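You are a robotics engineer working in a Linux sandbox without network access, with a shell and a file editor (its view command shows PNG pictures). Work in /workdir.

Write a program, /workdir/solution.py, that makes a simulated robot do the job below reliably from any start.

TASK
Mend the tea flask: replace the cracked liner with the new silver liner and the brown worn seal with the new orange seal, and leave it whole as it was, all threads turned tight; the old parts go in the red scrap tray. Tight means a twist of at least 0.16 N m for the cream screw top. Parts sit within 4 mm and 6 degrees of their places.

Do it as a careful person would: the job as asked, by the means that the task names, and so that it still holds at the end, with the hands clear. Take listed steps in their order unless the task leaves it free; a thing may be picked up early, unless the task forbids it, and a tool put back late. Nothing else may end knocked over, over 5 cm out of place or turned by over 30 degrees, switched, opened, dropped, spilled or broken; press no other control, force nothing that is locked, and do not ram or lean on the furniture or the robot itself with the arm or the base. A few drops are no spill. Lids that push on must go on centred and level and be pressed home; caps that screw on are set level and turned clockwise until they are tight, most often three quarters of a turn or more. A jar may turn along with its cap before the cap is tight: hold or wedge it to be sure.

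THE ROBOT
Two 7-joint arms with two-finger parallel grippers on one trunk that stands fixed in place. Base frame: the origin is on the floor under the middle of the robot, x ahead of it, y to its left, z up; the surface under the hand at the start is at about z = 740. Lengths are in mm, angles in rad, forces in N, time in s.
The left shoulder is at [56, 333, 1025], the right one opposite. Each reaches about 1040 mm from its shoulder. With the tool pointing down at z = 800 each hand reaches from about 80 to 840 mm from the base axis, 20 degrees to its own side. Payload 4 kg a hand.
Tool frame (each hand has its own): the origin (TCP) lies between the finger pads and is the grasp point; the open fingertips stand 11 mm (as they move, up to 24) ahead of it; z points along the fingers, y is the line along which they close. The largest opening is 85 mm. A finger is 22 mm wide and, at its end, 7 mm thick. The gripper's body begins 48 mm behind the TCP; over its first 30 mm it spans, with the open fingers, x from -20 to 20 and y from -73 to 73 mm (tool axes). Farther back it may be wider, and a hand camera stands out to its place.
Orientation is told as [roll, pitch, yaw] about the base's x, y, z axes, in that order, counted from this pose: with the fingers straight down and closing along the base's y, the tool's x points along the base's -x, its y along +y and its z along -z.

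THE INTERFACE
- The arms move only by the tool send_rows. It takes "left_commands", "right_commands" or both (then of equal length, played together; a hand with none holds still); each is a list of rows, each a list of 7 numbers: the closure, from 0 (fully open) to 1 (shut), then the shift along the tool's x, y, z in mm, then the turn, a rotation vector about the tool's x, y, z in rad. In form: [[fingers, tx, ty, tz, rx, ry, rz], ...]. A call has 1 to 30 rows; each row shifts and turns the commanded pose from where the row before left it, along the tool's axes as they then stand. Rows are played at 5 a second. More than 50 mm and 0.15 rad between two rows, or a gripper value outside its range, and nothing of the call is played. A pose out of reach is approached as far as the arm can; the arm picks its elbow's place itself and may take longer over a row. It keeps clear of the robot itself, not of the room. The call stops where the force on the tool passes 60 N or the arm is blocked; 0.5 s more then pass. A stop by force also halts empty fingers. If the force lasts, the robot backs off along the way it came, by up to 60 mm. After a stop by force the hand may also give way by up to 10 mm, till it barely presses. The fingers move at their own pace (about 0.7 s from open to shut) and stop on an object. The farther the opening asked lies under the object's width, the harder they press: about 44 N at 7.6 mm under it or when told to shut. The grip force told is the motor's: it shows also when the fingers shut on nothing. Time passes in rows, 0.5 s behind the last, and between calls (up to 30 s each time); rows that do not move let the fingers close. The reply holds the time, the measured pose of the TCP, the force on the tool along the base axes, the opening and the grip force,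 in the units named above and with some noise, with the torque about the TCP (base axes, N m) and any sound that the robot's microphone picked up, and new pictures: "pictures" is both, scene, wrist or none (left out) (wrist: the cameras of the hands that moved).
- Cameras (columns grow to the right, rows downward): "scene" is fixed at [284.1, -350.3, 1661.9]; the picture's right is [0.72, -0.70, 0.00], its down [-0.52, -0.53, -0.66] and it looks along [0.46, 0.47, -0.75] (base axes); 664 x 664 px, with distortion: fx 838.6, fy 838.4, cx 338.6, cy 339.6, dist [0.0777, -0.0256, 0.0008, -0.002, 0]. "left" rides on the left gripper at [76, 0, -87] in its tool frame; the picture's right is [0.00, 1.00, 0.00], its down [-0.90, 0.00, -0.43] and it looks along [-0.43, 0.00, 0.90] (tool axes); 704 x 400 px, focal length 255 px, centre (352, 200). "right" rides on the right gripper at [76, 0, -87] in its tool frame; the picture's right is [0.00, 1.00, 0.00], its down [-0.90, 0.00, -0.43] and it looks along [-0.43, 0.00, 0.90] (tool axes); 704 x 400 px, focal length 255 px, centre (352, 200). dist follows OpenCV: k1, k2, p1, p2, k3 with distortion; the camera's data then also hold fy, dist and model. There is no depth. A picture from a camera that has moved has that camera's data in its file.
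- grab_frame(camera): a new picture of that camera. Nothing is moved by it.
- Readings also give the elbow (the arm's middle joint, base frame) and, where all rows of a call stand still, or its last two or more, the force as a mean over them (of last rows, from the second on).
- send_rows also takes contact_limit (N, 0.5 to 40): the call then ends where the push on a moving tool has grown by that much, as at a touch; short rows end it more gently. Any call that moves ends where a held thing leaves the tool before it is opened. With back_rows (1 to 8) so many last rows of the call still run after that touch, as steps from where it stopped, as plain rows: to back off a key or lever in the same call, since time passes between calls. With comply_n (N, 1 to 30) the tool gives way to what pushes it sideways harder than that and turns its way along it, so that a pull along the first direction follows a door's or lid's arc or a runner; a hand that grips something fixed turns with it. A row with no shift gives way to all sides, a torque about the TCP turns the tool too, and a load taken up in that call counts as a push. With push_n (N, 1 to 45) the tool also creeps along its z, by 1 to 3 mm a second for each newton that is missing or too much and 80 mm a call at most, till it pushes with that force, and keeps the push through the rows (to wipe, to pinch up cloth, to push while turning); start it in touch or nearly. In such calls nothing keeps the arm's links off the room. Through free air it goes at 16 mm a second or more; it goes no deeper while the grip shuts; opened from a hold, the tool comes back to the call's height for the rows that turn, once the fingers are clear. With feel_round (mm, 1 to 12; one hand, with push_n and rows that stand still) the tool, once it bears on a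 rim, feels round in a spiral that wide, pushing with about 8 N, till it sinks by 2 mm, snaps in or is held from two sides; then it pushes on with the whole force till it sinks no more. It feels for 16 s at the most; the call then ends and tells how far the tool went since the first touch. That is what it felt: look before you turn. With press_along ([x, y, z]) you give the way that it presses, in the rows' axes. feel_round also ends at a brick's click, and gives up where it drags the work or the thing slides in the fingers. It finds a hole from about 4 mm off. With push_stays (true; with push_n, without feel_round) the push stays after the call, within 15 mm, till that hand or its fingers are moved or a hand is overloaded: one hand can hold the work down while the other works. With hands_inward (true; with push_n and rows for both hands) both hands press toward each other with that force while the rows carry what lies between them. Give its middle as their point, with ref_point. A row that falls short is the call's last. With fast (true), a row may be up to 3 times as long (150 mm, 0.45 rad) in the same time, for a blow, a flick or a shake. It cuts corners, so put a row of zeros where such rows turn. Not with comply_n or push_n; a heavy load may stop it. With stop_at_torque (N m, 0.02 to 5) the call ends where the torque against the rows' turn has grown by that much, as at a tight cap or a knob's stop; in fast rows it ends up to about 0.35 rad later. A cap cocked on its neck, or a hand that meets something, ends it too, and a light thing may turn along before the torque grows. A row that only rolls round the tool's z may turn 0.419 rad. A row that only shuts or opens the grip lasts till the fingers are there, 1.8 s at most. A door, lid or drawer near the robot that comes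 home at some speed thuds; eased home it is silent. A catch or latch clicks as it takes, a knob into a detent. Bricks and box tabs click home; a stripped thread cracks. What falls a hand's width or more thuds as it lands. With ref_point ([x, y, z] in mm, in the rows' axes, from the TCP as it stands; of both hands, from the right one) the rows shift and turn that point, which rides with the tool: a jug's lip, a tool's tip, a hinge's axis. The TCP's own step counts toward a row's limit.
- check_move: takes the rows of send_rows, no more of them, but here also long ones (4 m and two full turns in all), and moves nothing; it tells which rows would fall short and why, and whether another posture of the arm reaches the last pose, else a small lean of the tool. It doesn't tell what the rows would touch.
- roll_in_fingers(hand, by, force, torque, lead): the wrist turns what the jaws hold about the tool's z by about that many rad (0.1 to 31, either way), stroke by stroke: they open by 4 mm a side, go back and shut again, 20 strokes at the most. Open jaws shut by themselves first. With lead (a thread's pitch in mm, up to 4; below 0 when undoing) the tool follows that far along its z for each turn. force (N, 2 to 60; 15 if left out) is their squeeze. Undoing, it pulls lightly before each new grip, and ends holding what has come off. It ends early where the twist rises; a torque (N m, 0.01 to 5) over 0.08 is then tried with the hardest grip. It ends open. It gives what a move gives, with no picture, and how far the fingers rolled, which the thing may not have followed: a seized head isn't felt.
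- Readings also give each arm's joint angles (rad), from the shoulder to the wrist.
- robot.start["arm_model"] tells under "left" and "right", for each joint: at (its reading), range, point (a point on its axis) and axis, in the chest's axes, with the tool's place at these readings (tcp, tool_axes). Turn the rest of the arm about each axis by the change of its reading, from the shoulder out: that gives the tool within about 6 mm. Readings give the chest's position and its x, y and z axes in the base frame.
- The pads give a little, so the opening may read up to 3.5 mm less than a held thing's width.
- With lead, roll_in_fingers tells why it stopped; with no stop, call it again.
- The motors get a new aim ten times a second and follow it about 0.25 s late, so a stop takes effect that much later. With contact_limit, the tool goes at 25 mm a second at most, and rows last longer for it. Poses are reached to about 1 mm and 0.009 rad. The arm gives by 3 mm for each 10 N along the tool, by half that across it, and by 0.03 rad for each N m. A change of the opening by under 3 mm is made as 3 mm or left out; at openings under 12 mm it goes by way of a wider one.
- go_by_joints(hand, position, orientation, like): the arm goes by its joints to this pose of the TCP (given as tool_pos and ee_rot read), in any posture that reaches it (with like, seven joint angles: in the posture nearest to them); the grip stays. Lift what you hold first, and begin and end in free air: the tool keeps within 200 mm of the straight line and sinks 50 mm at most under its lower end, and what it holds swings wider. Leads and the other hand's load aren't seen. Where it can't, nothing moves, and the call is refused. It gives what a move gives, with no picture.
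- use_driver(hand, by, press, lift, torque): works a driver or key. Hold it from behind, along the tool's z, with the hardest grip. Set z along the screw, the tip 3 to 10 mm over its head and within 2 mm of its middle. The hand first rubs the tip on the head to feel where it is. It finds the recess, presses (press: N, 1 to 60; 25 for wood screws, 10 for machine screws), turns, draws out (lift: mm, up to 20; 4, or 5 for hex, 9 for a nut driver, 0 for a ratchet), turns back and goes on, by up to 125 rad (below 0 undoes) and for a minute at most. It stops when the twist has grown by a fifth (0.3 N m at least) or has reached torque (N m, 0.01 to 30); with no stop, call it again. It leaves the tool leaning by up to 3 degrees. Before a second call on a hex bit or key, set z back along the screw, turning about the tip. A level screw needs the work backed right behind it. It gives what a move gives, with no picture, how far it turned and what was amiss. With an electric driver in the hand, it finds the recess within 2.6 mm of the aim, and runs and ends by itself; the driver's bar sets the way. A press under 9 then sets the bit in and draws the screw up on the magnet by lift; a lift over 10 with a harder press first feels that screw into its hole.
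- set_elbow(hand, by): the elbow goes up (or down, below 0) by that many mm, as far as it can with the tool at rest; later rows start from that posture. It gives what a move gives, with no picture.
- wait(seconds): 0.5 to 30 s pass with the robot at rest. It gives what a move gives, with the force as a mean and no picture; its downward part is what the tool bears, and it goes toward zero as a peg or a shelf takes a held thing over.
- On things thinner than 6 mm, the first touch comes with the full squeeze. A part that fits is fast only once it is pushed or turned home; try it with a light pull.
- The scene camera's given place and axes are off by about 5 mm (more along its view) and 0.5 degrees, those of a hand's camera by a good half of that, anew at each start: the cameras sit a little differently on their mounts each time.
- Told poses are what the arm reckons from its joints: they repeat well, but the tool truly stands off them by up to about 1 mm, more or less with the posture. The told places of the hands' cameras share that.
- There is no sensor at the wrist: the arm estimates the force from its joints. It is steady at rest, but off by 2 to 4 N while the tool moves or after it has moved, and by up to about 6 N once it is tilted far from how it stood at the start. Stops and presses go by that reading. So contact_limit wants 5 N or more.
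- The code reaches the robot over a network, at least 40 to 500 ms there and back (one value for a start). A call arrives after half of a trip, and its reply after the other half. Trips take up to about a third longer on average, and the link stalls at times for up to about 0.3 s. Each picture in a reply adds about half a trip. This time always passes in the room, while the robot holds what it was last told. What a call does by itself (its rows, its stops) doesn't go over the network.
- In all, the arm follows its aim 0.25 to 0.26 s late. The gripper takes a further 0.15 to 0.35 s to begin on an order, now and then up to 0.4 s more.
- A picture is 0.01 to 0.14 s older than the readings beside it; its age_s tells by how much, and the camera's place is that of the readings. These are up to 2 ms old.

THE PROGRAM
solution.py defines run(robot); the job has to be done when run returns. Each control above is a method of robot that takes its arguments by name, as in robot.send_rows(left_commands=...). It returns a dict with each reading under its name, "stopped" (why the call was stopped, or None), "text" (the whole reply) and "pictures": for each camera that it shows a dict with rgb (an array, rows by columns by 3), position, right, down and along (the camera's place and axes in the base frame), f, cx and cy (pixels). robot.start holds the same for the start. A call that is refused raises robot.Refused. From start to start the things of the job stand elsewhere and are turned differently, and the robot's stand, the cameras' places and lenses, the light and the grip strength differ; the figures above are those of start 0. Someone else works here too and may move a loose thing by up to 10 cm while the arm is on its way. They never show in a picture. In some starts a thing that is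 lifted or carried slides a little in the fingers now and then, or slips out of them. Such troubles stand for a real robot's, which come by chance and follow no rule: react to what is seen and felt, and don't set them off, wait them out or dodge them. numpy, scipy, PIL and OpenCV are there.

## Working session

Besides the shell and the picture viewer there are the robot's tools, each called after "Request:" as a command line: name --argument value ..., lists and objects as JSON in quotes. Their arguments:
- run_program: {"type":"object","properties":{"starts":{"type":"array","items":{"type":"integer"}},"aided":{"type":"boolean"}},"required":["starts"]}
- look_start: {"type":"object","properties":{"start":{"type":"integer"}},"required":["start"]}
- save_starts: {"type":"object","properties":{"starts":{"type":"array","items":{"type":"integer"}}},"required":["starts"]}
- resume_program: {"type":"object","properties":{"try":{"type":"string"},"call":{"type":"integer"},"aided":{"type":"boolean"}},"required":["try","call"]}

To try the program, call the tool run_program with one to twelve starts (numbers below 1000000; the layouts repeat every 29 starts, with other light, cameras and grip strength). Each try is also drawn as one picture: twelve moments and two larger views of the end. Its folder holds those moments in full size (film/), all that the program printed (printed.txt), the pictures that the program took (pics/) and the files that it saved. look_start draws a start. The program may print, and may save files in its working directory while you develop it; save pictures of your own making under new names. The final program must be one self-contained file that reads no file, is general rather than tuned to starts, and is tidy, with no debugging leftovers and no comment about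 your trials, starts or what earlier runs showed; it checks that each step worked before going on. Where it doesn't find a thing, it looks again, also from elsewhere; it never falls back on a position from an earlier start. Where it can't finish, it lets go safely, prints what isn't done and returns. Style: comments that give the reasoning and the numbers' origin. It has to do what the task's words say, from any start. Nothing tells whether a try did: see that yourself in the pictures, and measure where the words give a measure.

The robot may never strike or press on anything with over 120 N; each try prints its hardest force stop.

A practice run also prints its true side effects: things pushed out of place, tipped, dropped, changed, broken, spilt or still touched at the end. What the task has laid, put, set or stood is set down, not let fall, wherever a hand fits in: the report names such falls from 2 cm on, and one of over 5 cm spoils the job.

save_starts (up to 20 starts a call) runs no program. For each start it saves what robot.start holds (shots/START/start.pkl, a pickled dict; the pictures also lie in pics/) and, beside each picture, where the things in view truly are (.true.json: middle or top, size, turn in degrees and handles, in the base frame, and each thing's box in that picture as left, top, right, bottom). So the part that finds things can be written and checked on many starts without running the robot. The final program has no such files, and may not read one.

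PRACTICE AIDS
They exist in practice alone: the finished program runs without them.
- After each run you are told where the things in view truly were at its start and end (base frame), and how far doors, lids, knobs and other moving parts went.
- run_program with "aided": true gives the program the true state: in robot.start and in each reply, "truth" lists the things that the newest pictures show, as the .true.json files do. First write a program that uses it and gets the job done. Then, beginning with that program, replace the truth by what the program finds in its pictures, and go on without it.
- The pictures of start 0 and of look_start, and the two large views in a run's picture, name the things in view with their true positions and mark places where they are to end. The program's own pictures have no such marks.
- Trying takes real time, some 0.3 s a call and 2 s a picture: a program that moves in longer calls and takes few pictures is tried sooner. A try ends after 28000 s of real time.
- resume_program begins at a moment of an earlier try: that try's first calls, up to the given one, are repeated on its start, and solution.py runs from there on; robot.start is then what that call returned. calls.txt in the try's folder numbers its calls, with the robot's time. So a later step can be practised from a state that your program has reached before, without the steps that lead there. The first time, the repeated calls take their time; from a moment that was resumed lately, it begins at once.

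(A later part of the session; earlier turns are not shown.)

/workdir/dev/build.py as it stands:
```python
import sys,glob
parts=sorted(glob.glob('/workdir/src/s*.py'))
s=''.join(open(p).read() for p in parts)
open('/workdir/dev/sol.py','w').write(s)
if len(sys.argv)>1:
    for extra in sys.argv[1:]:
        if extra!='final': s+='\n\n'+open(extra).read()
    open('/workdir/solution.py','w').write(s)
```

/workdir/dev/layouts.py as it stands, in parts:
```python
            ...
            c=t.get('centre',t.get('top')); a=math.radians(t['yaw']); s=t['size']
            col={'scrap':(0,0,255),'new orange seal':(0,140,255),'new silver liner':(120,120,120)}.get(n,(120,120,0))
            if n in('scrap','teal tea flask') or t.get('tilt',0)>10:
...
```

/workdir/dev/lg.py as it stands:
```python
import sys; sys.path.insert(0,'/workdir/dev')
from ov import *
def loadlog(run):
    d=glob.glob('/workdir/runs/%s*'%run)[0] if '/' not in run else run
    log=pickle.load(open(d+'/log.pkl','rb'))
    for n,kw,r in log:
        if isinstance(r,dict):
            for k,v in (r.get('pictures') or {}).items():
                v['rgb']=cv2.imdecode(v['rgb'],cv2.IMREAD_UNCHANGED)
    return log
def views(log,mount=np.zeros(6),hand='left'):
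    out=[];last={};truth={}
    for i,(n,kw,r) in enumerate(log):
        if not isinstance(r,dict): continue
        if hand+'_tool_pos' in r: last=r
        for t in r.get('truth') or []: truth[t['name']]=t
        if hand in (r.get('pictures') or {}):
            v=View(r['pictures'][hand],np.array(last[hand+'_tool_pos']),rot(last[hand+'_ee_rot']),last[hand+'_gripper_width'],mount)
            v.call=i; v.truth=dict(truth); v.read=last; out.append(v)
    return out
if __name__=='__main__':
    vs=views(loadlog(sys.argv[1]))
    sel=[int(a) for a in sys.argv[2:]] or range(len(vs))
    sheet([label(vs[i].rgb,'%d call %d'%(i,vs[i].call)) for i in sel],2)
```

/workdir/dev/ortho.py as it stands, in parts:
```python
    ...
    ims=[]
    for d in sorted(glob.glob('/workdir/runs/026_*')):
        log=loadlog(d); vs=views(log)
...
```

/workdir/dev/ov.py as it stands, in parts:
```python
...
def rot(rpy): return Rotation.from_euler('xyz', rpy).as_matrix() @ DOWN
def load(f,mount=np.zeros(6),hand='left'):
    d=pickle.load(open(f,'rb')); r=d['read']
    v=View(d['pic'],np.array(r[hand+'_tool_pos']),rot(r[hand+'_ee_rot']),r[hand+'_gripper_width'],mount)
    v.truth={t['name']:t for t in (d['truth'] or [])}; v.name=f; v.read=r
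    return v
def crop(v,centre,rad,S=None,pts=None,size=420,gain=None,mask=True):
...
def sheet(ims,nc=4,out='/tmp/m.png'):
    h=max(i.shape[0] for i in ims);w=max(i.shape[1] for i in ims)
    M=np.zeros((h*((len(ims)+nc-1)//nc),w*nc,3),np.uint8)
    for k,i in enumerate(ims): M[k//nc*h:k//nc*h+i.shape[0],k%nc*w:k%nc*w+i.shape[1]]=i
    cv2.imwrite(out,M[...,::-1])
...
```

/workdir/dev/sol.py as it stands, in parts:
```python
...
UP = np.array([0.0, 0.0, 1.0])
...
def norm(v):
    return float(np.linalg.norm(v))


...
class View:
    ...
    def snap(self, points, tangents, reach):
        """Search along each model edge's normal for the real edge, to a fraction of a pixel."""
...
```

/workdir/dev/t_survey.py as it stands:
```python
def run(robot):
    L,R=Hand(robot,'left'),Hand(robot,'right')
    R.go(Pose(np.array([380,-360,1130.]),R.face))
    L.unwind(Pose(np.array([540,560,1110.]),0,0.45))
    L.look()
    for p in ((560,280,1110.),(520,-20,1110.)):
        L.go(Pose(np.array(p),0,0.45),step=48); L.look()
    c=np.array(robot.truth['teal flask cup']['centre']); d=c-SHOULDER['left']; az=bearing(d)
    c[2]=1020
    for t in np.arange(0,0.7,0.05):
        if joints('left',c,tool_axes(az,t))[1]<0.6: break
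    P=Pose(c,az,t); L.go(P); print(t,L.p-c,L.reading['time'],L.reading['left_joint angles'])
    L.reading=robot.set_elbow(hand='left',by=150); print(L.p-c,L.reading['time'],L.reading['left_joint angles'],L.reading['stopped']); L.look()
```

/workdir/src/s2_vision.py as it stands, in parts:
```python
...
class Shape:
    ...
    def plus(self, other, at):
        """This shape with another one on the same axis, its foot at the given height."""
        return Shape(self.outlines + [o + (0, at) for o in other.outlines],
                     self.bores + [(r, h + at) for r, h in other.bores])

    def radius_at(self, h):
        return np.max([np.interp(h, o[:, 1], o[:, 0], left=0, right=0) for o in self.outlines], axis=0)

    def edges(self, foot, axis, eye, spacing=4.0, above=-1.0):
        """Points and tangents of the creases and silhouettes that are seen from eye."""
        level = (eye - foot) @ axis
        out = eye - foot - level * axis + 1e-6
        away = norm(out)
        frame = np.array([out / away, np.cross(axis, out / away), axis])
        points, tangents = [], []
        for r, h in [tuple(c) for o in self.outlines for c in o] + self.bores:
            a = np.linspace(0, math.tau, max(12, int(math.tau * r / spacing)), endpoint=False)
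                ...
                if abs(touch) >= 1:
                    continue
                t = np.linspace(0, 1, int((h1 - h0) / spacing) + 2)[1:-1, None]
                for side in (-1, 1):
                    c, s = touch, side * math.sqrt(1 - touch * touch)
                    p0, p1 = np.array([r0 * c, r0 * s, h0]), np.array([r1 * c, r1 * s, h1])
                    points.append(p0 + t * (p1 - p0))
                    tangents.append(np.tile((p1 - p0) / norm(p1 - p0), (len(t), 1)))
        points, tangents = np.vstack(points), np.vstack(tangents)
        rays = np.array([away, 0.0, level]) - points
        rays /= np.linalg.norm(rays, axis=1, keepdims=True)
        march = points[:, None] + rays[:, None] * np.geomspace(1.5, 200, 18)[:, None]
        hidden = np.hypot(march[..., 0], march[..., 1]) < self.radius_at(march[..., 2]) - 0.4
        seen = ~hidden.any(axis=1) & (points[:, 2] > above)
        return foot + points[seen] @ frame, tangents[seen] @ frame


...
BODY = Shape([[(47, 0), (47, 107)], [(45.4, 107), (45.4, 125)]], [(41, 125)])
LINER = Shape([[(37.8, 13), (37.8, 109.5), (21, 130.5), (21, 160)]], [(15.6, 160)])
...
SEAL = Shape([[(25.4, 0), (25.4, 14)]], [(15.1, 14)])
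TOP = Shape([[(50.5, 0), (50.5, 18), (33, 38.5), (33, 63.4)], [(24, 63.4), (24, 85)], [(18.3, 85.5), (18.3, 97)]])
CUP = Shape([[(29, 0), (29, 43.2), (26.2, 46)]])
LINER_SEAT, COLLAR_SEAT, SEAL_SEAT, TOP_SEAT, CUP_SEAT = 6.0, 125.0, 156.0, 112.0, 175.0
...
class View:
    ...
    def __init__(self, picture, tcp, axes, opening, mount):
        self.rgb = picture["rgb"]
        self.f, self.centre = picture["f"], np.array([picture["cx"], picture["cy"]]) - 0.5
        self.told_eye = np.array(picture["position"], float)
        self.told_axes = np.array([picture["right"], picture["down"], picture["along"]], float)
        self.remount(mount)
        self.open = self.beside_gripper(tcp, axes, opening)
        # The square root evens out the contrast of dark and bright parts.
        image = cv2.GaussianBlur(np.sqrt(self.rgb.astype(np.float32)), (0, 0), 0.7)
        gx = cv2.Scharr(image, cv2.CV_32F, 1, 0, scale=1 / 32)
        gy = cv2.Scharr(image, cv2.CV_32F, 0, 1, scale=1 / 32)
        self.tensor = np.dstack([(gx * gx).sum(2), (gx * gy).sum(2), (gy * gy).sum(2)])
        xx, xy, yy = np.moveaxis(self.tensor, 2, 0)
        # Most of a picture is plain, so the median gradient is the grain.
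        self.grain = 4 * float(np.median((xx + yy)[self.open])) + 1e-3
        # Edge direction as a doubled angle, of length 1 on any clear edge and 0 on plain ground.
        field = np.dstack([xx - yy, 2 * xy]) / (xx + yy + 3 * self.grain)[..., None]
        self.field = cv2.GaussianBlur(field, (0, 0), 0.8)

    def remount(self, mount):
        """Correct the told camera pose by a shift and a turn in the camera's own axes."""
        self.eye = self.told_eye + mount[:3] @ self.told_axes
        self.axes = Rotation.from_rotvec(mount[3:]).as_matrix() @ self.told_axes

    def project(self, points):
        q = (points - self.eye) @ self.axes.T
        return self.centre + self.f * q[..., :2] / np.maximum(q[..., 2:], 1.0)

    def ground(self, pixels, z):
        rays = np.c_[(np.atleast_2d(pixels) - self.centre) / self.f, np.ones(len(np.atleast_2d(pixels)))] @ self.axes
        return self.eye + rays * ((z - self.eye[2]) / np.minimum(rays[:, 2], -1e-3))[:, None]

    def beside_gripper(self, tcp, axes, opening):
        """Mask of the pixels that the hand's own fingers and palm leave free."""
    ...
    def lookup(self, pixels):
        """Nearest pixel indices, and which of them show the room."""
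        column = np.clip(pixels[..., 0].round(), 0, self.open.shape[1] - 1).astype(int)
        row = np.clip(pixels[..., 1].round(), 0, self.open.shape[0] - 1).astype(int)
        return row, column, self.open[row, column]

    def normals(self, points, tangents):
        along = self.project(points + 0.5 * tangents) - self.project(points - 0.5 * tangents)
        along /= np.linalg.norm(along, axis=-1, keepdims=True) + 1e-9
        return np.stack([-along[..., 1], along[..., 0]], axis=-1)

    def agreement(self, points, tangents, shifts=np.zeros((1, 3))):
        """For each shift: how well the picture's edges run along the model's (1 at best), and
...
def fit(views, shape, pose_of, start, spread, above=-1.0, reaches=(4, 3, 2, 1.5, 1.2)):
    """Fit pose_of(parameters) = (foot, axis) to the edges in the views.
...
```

```bash
cd /workdir; python3 - <<'E'
import re
p='src/s2_vision.py'; s=open(p).read()
# visibility test as its own method, so that the handle can use it
s=s.replace('''        points, tangents = np.vstack(points), np.vstack(tangents)
        rays = np.array([away, 0.0, level]) - points
        rays /= np.linalg.norm(rays, axis=1, keepdims=True)
        march = points[:, None] + rays[:, None] * np.geomspace(1.5, 200, 18)[:, None]
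        hidden = np.hypot(march[..., 0], march[..., 1]) < self.radius_at(march[..., 2]) - 0.4
        seen = ~hidden.any(axis=1) & (points[:, 2] > above)
        return foot + points[seen] @ frame, tangents[seen] @ frame
''','''        points, tangents = np.vstack(points), np.vstack(tangents)
        seen = ~self.hides(points, np.array([away, 0.0, level])) & (points[:, 2] > above)
        return foot + points[seen] @ frame, tangents[seen] @ frame
''')
s=s.replace('''    def edges(self, foot''','''    def hides(self, points, eye):
        """Which points the shape hides from eye, all in the shape's own frame."""
        rays = (eye - points) / np.linalg.norm(eye - points, axis=1, keepdims=True)
        march = points[:, None] + rays[:, None] * np.geomspace(1.5, 200, 18)[:, None]
        return (np.hypot(march[..., 0], march[..., 1]) < self.radius_at(march[..., 2]) - 0.4).any(axis=1)

    def edges(self, foot''')
s=s.replace('''        self.field = cv2.GaussianBlur(field, (0, 0), 0.8)
''','''        self.field = cv2.GaussianBlur(field, (0, 0), 0.8)
        # Hue as log(red / green) and log(green / blue). The room is nearly grey, so the median
        # of these is the colour cast.
        logs = np.log(cv2.GaussianBlur(self.rgb.astype(np.float32), (0, 0), 1.0) + 3)
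        hue = logs[..., :2] - logs[..., 1:]
        self.hue = hue - np.median(hue[self.open], axis=0)
''')
s=s.replace('''    def ground(self, pixels, z):
        rays = np.c_[(np.atleast_2d(pixels) - self.centre) / self.f, np.ones(len(np.atleast_2d(pixels)))] @ self.axes
        return self.eye + rays * ((z - self.eye[2]) / np.minimum(rays[:, 2], -1e-3))[:, None]

''','')
s=s.replace('''    def normals(self''','''    def hue_at(self, points):
        row, column, seen = self.lookup(self.project(points))
        return self.hue[row, column], seen

    def normals(self''')
s+='''

def scan(views, shape, feet, axis, slack=1):
    """How well the shape matches with its foot at each point of a grid. Each view may put it
    slack cells aside, which forgives a camera that is not calibrated yet."""
    flat = feet.reshape(-1, 3)
    patches = np.unique(flat[:, :2] // 130, axis=0, return_inverse=True)[1].ravel()
    total, weight = np.zeros((2, *feet.shape[:2]))
    for view in views:
        match, seen = np.zeros((2, len(flat)))
        # The outline changes little within a patch, so one model serves the whole of it.
        for patch in range(patches.max() + 1):
            here = patches == patch
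            middle = flat[here].mean(0)
            edges = shape.edges(middle, axis, view.eye, shape.radius / 4)
            match[here], seen[here] = view.agreement(*edges, flat[here] - middle)
        total += cv2.dilate((match * seen).reshape(total.shape), np.ones((2 * slack + 1,) * 2))
        weight += seen.reshape(total.shape)
    return total / np.maximum(weight, 0.6)
'''
open(p,'w').write(s)
E
python3 dev/build.py; cd dev; cat > /tmp/a.py <<'E'
import sys,time; sys.path.insert(0,'/workdir/dev')
from lg import *
FULL=BODY.plus(TOP,TOP_SEAT).plus(CUP,CUP_SEAT)
def grid(c,hx,hy,st,z):
    X,Y=np.meshgrid(np.arange(-hx,hx+1,st)+c[0],np.arange(-hy,hy+1,st)+c[1],indexing='ij'); return np.dstack([X,Y,np.full_like(X,z)])
def top2(S,F,true):
    i=np.unravel_index(S.argmax(),S.shape); far=np.hypot(*np.moveaxis(F[...,:2]-true[:2],2,0))>40
    return '%.2f/%.2f err %s'%(S[~far].max(),S[far].max(),(F[i]-true)[:2].round(0))
for d in sorted(glob.glob('/workdir/runs/026_*')):
    log=loadlog(d); vs=views(log); T={}
    for n,_,r in log:
        for t in r.get('truth') or []: T[t['name']]=t
    b=np.array(T['grey painted board']['centre']); F=grid(b+(-120,0,0),280,480,4.,749); t0=time.time()
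    o=[d[-7:]]
    for n,s in (('teal flask cup',FULL),('new silver liner',LINER),('new orange seal',SEAL)):
        o.append(top2(scan(vs[1:4],s,F,UP),F,np.array(T[n]['centre'])))
    print(*o,'%.1fs'%(time.time()-t0),sep=' | ')
    c=np.array(T['teal flask cup']['centre']); c[2]=749
    for use in (vs[:5],vs[1:5]):
        def pose_of(x):
            for v in use: v.remount(x[2:])
            return c+[x[0],x[1],0],UP
        x=fit(use,FULL,pose_of,[2,-2,0,0,0,0,0,0],[5,5,3,3,3,.005,.005,.005],reaches=(7,5,4,3,2,1.5,1.2)); pose_of(x)
        print('     ',x[:5],np.degrees(x[5:]),[round(float(v.agreement(*FULL.edges(c+[x[0],x[1],0],UP,v.eye))[0][0]),2) for v in use])
E
python3 /tmp/a.py
```

```text
start13 | 0.72/0.24 err [-2. -2.] | 0.47/0.30 err [-1. -4.] | 0.88/0.31 err [-2. -3.] | 2.7s
      [-2.19 -0.36 -3.89  0.86  4.14] [ 0.12 -0.1   0.1 ] [0.71, 0.74, 0.7, 0.78, 0.65]
      [-3.37  2.86 -7.1   1.3   3.99] [ 0.24 -0.08  0.1 ] [0.74, 0.7, 0.78, 0.65]
start14 | 0.59/0.18 err [-3. -1.] | 0.47/0.32 err [-1.  2.] | 0.88/0.28 err [1. 4.] | 2.8s
      [-0.92 -0.38  3.87  3.63  0.04] [-0.02 -0.13  0.12] [0.77, 0.76, 0.76, 0.66, 0.69]
      [-1.39 -0.33  4.05  4.05  0.  ] [-0.01 -0.1   0.13] [0.76, 0.76, 0.66, 0.69]
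start16 | 0.66/0.19 err [-1. -4.] | 0.52/0.28 err [-3. -3.] | 0.74/0.31 err [-1. -4.] | 2.7s
      [ 1.11 -1.06  3.5  -2.25  0.14] [ 0.18  0.25 -0.06] [0.74, 0.75, 0.77, 0.73, 0.71]
      [-0.08 -0.98  3.79 -1.16  0.04] [ 0.2   0.29 -0.04] [0.75, 0.76, 0.73, 0.69]
start21 | 0.67/0.19 err [-2. -2.] | 0.44/0.35 err [-2.  2.] | 0.89/0.28 err [-1. -3.] | 2.8s
      [ 0.39 -0.47  0.97 -0.49  2.02] [ 0.1   0.18 -0.13] [0.75, 0.75, 0.76, 0.68, 0.69]
      [ 0.02 -0.03  0.77  0.04  2.02] [ 0.08  0.21 -0.12] [0.74, 0.76, 0.68, 0.69]
start22 | 0.62/0.21 err [-3. -2.] | 0.32/0.30 err [-7.  4.] | 0.85/0.28 err [-4. -4.] | 2.8s
      [-0.02  0.7   0.14 -1.04 -3.73] [ 0.03  0.02 -0.16] [0.76, 0.72, 0.74, 0.74, 0.69]
      [-1.71 -1.76  2.72  0.33 -3.77] [ 0.08  0.03 -0.16] [0.72, 0.74, 0.74, 0.68]
start23 | 0.68/0.22 err [-2.  1.] | 0.44/0.29 err [-3. -1.] | 0.92/0.27 err [3. 3.] | 2.8s
      [ 0.2   0.83  2.15  0.56 -0.27] [-0.07  0.06  0.31] [0.75, 0.74, 0.82, 0.76, 0.75]
      [-1.27  1.61  1.79  2.03 -0.26] [-0.05  0.1   0.31] [0.74, 0.81, 0.76, 0.75]
start26 | 0.60/0.19 err [-2. -2.] | 0.47/0.28 err [-1. -2.] | 0.75/0.31 err [0. 0.] | 2.9s
      [-2.33 -1.79 -1.12  1.16  7.57] [-0.13  0.06  0.26] [0.72, 0.68, 0.68, 0.74, 0.65]
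      [-2.98 -3.15  0.27  1.74  7.61] [-0.12  0.06  0.26] [0.68, 0.68, 0.74, 0.65]
_start3 | 0.70/0.24 err [-2.  1.] | 0.24/0.30 err [ 219. -218.] | 0.90/0.34 err [-4.  2.] | 2.8s
      [-0.2   0.29  0.38  1.14 -2.56] [-0.18 -0.2  -0.11] [0.81, 0.81, 0.79, 0.78, 0.73]
      [-0.94 -0.27  1.16  1.38 -2.61] [-0.09 -0.18 -0.1 ] [0.81, 0.8, 0.78, 0.73]
_start5 | 0.47/0.19 err [1. 7.] | 0.27/0.24 err [-4.  0.] | 0.75/0.33 err [-2. -2.] | 2.5s
      [  0.01   0.15   2.3    0.42 -14.71] [0.1  0.03 0.3 ] [0.73, 0.74, 0.73, 0.72, 0.63]
      [ -5.02  -0.37   4.19   4.72 -13.38] [0.22 0.3  0.3 ] [0.63, 0.73, 0.71, 0.62]
_start7 | 0.76/0.23 err [-6. -7.] | 0.19/0.27 err [ 223. -249.] | 0.82/0.36 err [-7. -8.] | 2.5s
      [ 0.7  -1.48 -2.04 -2.1  -2.93] [ 0.07  0.09 -0.02] [0.78, 0.79, 0.81, 0.79, 0.71]
      [-0.54 -3.37  0.   -1.49 -3.12] [ 0.17  0.1  -0.01] [0.79, 0.81, 0.79, 0.7]
_start8 | 0.62/0.21 err [-1.  1.] | 0.61/0.30 err [-4.  6.] | 0.88/0.30 err [-4.  2.] | 2.9s
      [-0.16  0.09  1.64  1.36  3.39] [-0.19 -0.05 -0.07] [0.76, 0.77, 0.76, 0.73, 0.67]
      [-0.35 -0.21  1.99  1.42  3.4 ] [-0.16 -0.05 -0.07] [0.77, 0.76, 0.73, 0.67]
_start9 | 0.62/0.21 err [-2.  5.] | 0.22/0.30 err [ 217. -109.] | 0.47/0.31 err [ 5. -3.] | 2.8s
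      [-0.84 -0.3  -0.45  4.86  0.22] [-0.07 -0.01 -0.2 ] [0.77, 0.74, 0.73, 0.76, 0.73]
      [-2.15  1.46 -2.31  5.54  0.16] [ 0.03 -0.02 -0.2 ] [0.74, 0.73, 0.76, 0.74]
```

```bash
cd /workdir/dev; cat > /tmp/a.py <<'E'
import sys,time; sys.path.insert(0,'/workdir/dev')
from lg import *
def fingers(half,tip=11,th=7,w=11):
    P=[];T=[]
    for s in (-1,1):
        c=np.array([(-w,half,tip-30),(-w,half,tip),(w,half,tip),(w,half+th,tip),(w,half+th,tip-30)])*(1,s,1)
        for a,b in zip(c,c[1:]):
            n=int(norm(b-a)); t=np.linspace(0,1,n+2)[1:-1,None]; P.append(a+t*(b-a)); T.append(np.tile((b-a)/norm(b-a),(n,1)))
    return np.vstack(P),np.vstack(T)
ims=[]
v=load('/workdir/runs/004_start0/a_top.pkl',np.load('mount0.npy'))
v2=views(loadlog('/workdir/runs/026_start8'),np.r_[1.64,1.36,3.39,np.radians([-.19,-.05,-.07])])[3]
for v in (v,v2):
    p=np.array(v.read['left_tool_pos']);A=rot(v.read['left_ee_rot']); print(v.read['left_gripper_width'])
    P,T=fingers(42.6)
    for s in (-1,1): ims.append(crop(v,p+A@(0,s*46,-5),26,pts=p+P@A.T,size=600,gain=1.5,mask=False))
sheet(ims,2)
E
python3 /tmp/a.py
```

```text
85.2
85.3
```

View /tmp/m.png

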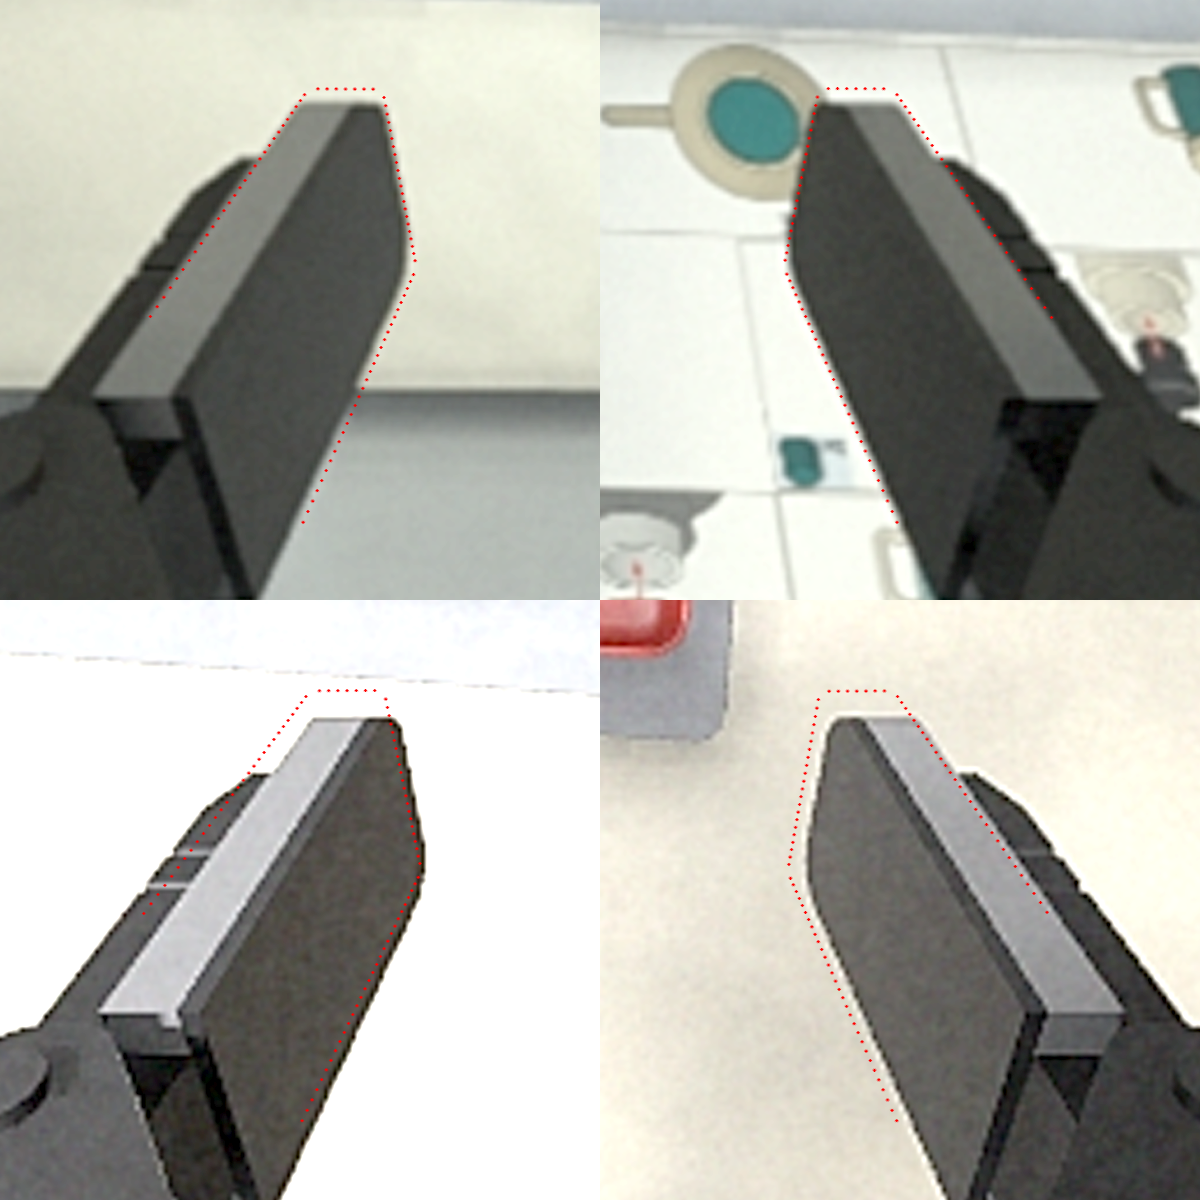

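```bash
cd /workdir/dev; cat > /tmp/a.py <<'E'
import sys,time,copy; sys.path.insert(0,'/workdir/dev')
from lg import *
FULL=BODY.plus(TOP,TOP_SEAT).plus(CUP,CUP_SEAT)
class Fing:
    def __init__(s,p,A,half=42.8,tip=9.8,th=6.7,w=11,wm=11):
        P=[];T=[];K=[]
        for sg in (-1,1):
            c=np.array([(-wm,half,tip-30),(-wm,half,tip),(w,half,tip),(w,half+th,tip),(w,half+th,tip-9)])*(1,sg,1)
            for k,(a,b) in enumerate(zip(c,c[1:])):
                n=int(norm(b-a)*2); t=np.linspace(0,1,n+6)[3:-3,None]; P.append(a+t*(b-a)); T.append(np.tile((b-a)/norm(b-a),(n,1))); K+=[k+4*(sg>0)]*n
        s.P=p+np.vstack(P)@A.T; s.T=np.vstack(T)@A.T; s.K=np.array(K)
    def edges(s,*a): return s.P,s.T
D=[];RES=[]
for d in sorted(glob.glob('/workdir/runs/026_*')):
    log=loadlog(d); vs=views(log); T=vs[-1].truth
    ms=[]
    for v0 in vs[:5]:
        v=copy.copy(v0); v.open=np.ones_like(v.open)
        p=np.array(v.read['left_tool_pos']);A=rot(v.read['left_ee_rot']); F=Fing(p,A)
        sh=np.stack(np.meshgrid(np.arange(-12,12.1,1),np.arange(-12,12.1,1),np.arange(-26,26.1,2)),-1).reshape(-1,3)
        ag=v.agreement(F.P[::3],F.T[::3],-sh@v.told_axes)[0]; best=sh[ag.argmax()]
        def pose_of(m): v.remount(m); return p,UP
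        m=fit([v],F,pose_of,[*best,0,0,0],[4,4,8,1e-4,1e-4,.005],reaches=(3,2,1.5)); pose_of(m); ms.append(m)
        f,n,w=v.snap(F.P,F.T,1.5); e=((f-v.project(F.P))*n).sum(1); RES.append([np.median(e[F.K==k]) for k in range(8)])
    ms=np.array(ms); m=np.median(ms,0)
    c=np.array(T['teal flask cup']['centre']); c[2]=749
    for v in vs: v.remount(m)
    use=vs[4:5]
    x=fit(use,FULL,lambda x:(c+x,UP),[0,0,0],[5,5,5]); 
    def pose_of(y):
        for v in vs[:5]: v.remount(np.r_[m[:3]+y[2:5],y[5:]])
        return c+[y[0],y[1],0],UP
    y=fit(vs[:5],FULL,pose_of,[0,0,0,0,0,0,0,m[5]],[5,5,3,3,3,.005,.005,.005]); 
    piv=y[2:5]+121*np.array([-y[6],y[5],0])
    print(d[-7:],m[:3],'%.2f'%np.degrees(m[5]),'sd',ms.std(0)[:3],'flask err',x,'bundle-f',piv,np.degrees(y[5:]))
    D.append(np.r_[x,piv])
print(np.mean(D,0),np.std(D,0)); print(np.mean(RES,0),np.std(RES,0))
E
python3 /tmp/a.py
```

```text
start13 [-2.16  0.75  3.18] 0.08 sd [0.39 0.34 0.13] flask err [-1.26 -1.6  -0.02] bundle-f [-1.54  0.4   0.98] [ 0.12 -0.1   0.1 ]
start14 [ 3.86  2.99 -1.67] 0.08 sd [0.19 0.15 0.11] flask err [ 0.19 -0.36  0.88] bundle-f [0.29 0.62 1.72] [-0.02 -0.13  0.12]
start16 [ 2.46 -0.43  0.01] 0.03 sd [0.17 0.14 0.29] flask err [-0.02 -0.63  0.15] bundle-f [ 0.52 -1.45  0.12] [ 0.18  0.25 -0.06]
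start21 [-0.12  0.5   1.06] -0.11 sd [0.13 0.2  0.16] flask err [0.14 0.11 0.41] bundle-f [ 0.71 -0.78  0.97] [ 0.1   0.18 -0.13]
start22 [ 0.19 -0.53 -4.76] 0.02 sd [0.28 0.19 0.17] flask err [-0.01  0.53  0.7 ] bundle-f [-0.09 -0.45  1.02] [ 0.03  0.02 -0.16]
start23 [ 1.96  0.72 -1.36] 0.23 sd [0.36 0.12 0.18] flask err [0.   0.77 0.34] bundle-f [ 0.07 -0.3   1.09] [-0.07  0.06  0.31]
start26 [-1.6  -0.19  7.43] 0.20 sd [0.09 0.27 0.13] flask err [-1.52 -1.43 -0.83] bundle-f [0.34 1.08 0.15] [-0.14  0.06  0.26]
_start3 [ 1.06  0.79 -3.53] -0.17 sd [0.09 0.28 0.18] flask err [-0.14  0.14  0.37] bundle-f [-0.26 -0.01  0.96] [-0.18 -0.2  -0.11]
_start5 [  1.64   0.6  -14.61] 0.16 sd [0.2  0.13 0.25] flask err [ 0.03  0.71 -1.16] bundle-f [ 0.61  0.01 -0.12] [0.11 0.03 0.31]
_start7 [-2.64 -0.36 -3.15] 0.06 sd [0.41 0.28 0.17] flask err [-0.62 -1.02  0.41] bundle-f [ 0.4  -1.61  0.22] [ 0.07  0.09 -0.02]
_start8 [1.18 1.31 2.81] -0.10 sd [0.38 0.22 0.25] flask err [-0.33  0.76  0.41] bundle-f [ 0.57 -0.33  0.59] [-0.19 -0.05 -0.07]
_start9 [-0.59  4.3  -0.51] -0.08 sd [0.25 0.43 0.15] flask err [-0.41  0.12 -0.09] bundle-f [0.16 0.42 0.73] [-0.08 -0.01 -0.2 ]
[-0.33 -0.16  0.13  0.15 -0.2   0.7 ] [0.53 0.81 0.57 0.58 0.77 0.5 ]
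[-0.08  0.03 -1.51 -0.93  0.07 -0.04 -0.88  0.76] [0.03 0.04 1.33 0.44 0.04 0.03 1.29 0.54]
```

```bash
cd /workdir/dev; sed -i 's/half=42.8,tip=9.8,th=6.7,w=11,wm=11/half=42.6,tip=9.6,th=6.9,w=10.0,wm=10.6/' /tmp/a.py; python3 /tmp/a.py | tail -14
```

```text
start13 [-2.16  0.72  3.4 ] 0.06 sd [0.39 0.32 0.12] flask err [-1.3  -1.61 -0.23] bundle-f [-1.54  0.43  0.76] [ 0.12 -0.1   0.1 ]
start14 [ 3.87  3.03 -1.3 ] 0.05 sd [0.19 0.18 0.12] flask err [ 0.04 -0.3   0.55] bundle-f [0.28 0.58 1.34] [-0.02 -0.13  0.12]
start16 [ 2.44 -0.39  0.34] 0.04 sd [0.17 0.12 0.25] flask err [-0.14 -0.57 -0.16] bundle-f [ 0.54 -1.49 -0.21] [ 0.18  0.25 -0.06]
start21 [-0.12  0.56  1.4 ] -0.12 sd [0.12 0.23 0.16] flask err [-0.03  0.2   0.13] bundle-f [ 0.71 -0.83  0.63] [ 0.1   0.18 -0.13]
start22 [ 0.2  -0.48 -4.4 ] -0.00 sd [0.28 0.2  0.17] flask err [-0.2   0.54  0.39] bundle-f [-0.09 -0.5   0.65] [ 0.03  0.02 -0.16]
start23 [ 1.95  0.75 -1.01] 0.23 sd [0.36 0.13 0.18] flask err [-0.16  0.81  0.04] bundle-f [ 0.08 -0.32  0.75] [-0.07  0.06  0.31]
start26 [-1.6  -0.26  7.67] 0.19 sd [0.09 0.25 0.13] flask err [-1.57 -1.44 -1.08] bundle-f [ 0.34  1.15 -0.09] [-0.14  0.06  0.26]
_start3 [ 1.06  0.82 -3.17] -0.17 sd [0.09 0.27 0.19] flask err [-0.31  0.21  0.06] bundle-f [-0.25 -0.05  0.6 ] [-0.18 -0.2  -0.11]
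_start5 [  1.63   0.56 -14.26] 0.15 sd [0.2  0.12 0.25] flask err [-0.09  0.73 -1.49] bundle-f [ 0.62  0.05 -0.47] [0.11 0.03 0.31]
_start7 [-2.62 -0.4  -2.86] 0.06 sd [0.41 0.29 0.17] flask err [-0.69 -1.03  0.12] bundle-f [ 0.39 -1.57 -0.07] [ 0.07  0.09 -0.02]
_start8 [1.17 1.26 3.11] -0.09 sd [0.38 0.2  0.25] flask err [-0.41  0.79  0.12] bundle-f [ 0.58 -0.29  0.28] [-0.19 -0.05 -0.07]
_start9 [-0.59  4.32 -0.19] -0.08 sd [0.24 0.37 0.17] flask err [-0.56  0.09 -0.36] bundle-f [0.17 0.4  0.41] [-0.08 -0.01 -0.2 ]
[-0.45 -0.13 -0.16  0.15 -0.2   0.38] [0.49 0.82 0.56 0.58 0.78 0.49]
[ 0.03  0.06 -2.05  0.38 -0.05 -0.06  1.41 -0.44] [0.06 0.02 0.78 0.36 0.06 0.03 1.59 0.37]
```

```bash
cd /workdir/dev; cat > /tmp/b.py <<'E'
exec(open('/tmp/a.py').read().split('D=[]')[0])
ims=[]
for d in ('026_start8','026_start22'):
    v=views(loadlog(d))[3]; v.open=np.ones_like(v.open)
    p=np.array(v.read['left_tool_pos']);A=rot(v.read['left_ee_rot']); F=Fing(p,A)
    sh=np.stack(np.meshgrid(np.arange(-12,12.1,1),np.arange(-12,12.1,1),np.arange(-26,26.1,2)),-1).reshape(-1,3)
    ag=v.agreement(F.P[::3],F.T[::3],-sh@v.told_axes)[0]; best=sh[ag.argmax()]; print(ag.max(),best)
    def pose_of(m): v.remount(m); return p,UP
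    m=fit([v],F,pose_of,[*best,0,0,0],[4,4,8,1e-4,1e-4,.005],reaches=(3,2,1.5)); pose_of(m)
    for s in (-1,1): ims.append(crop(v,p+A@(0,s*46,2),17,pts=F.P[::2],size=500,gain=1.1,mask=False))
sheet(ims,2)
E
python3 /tmp/b.py
```

```text
0.6875861265167332 [1. 1. 4.]
0.8789318701756802 [ 0. -1. -4.]
```

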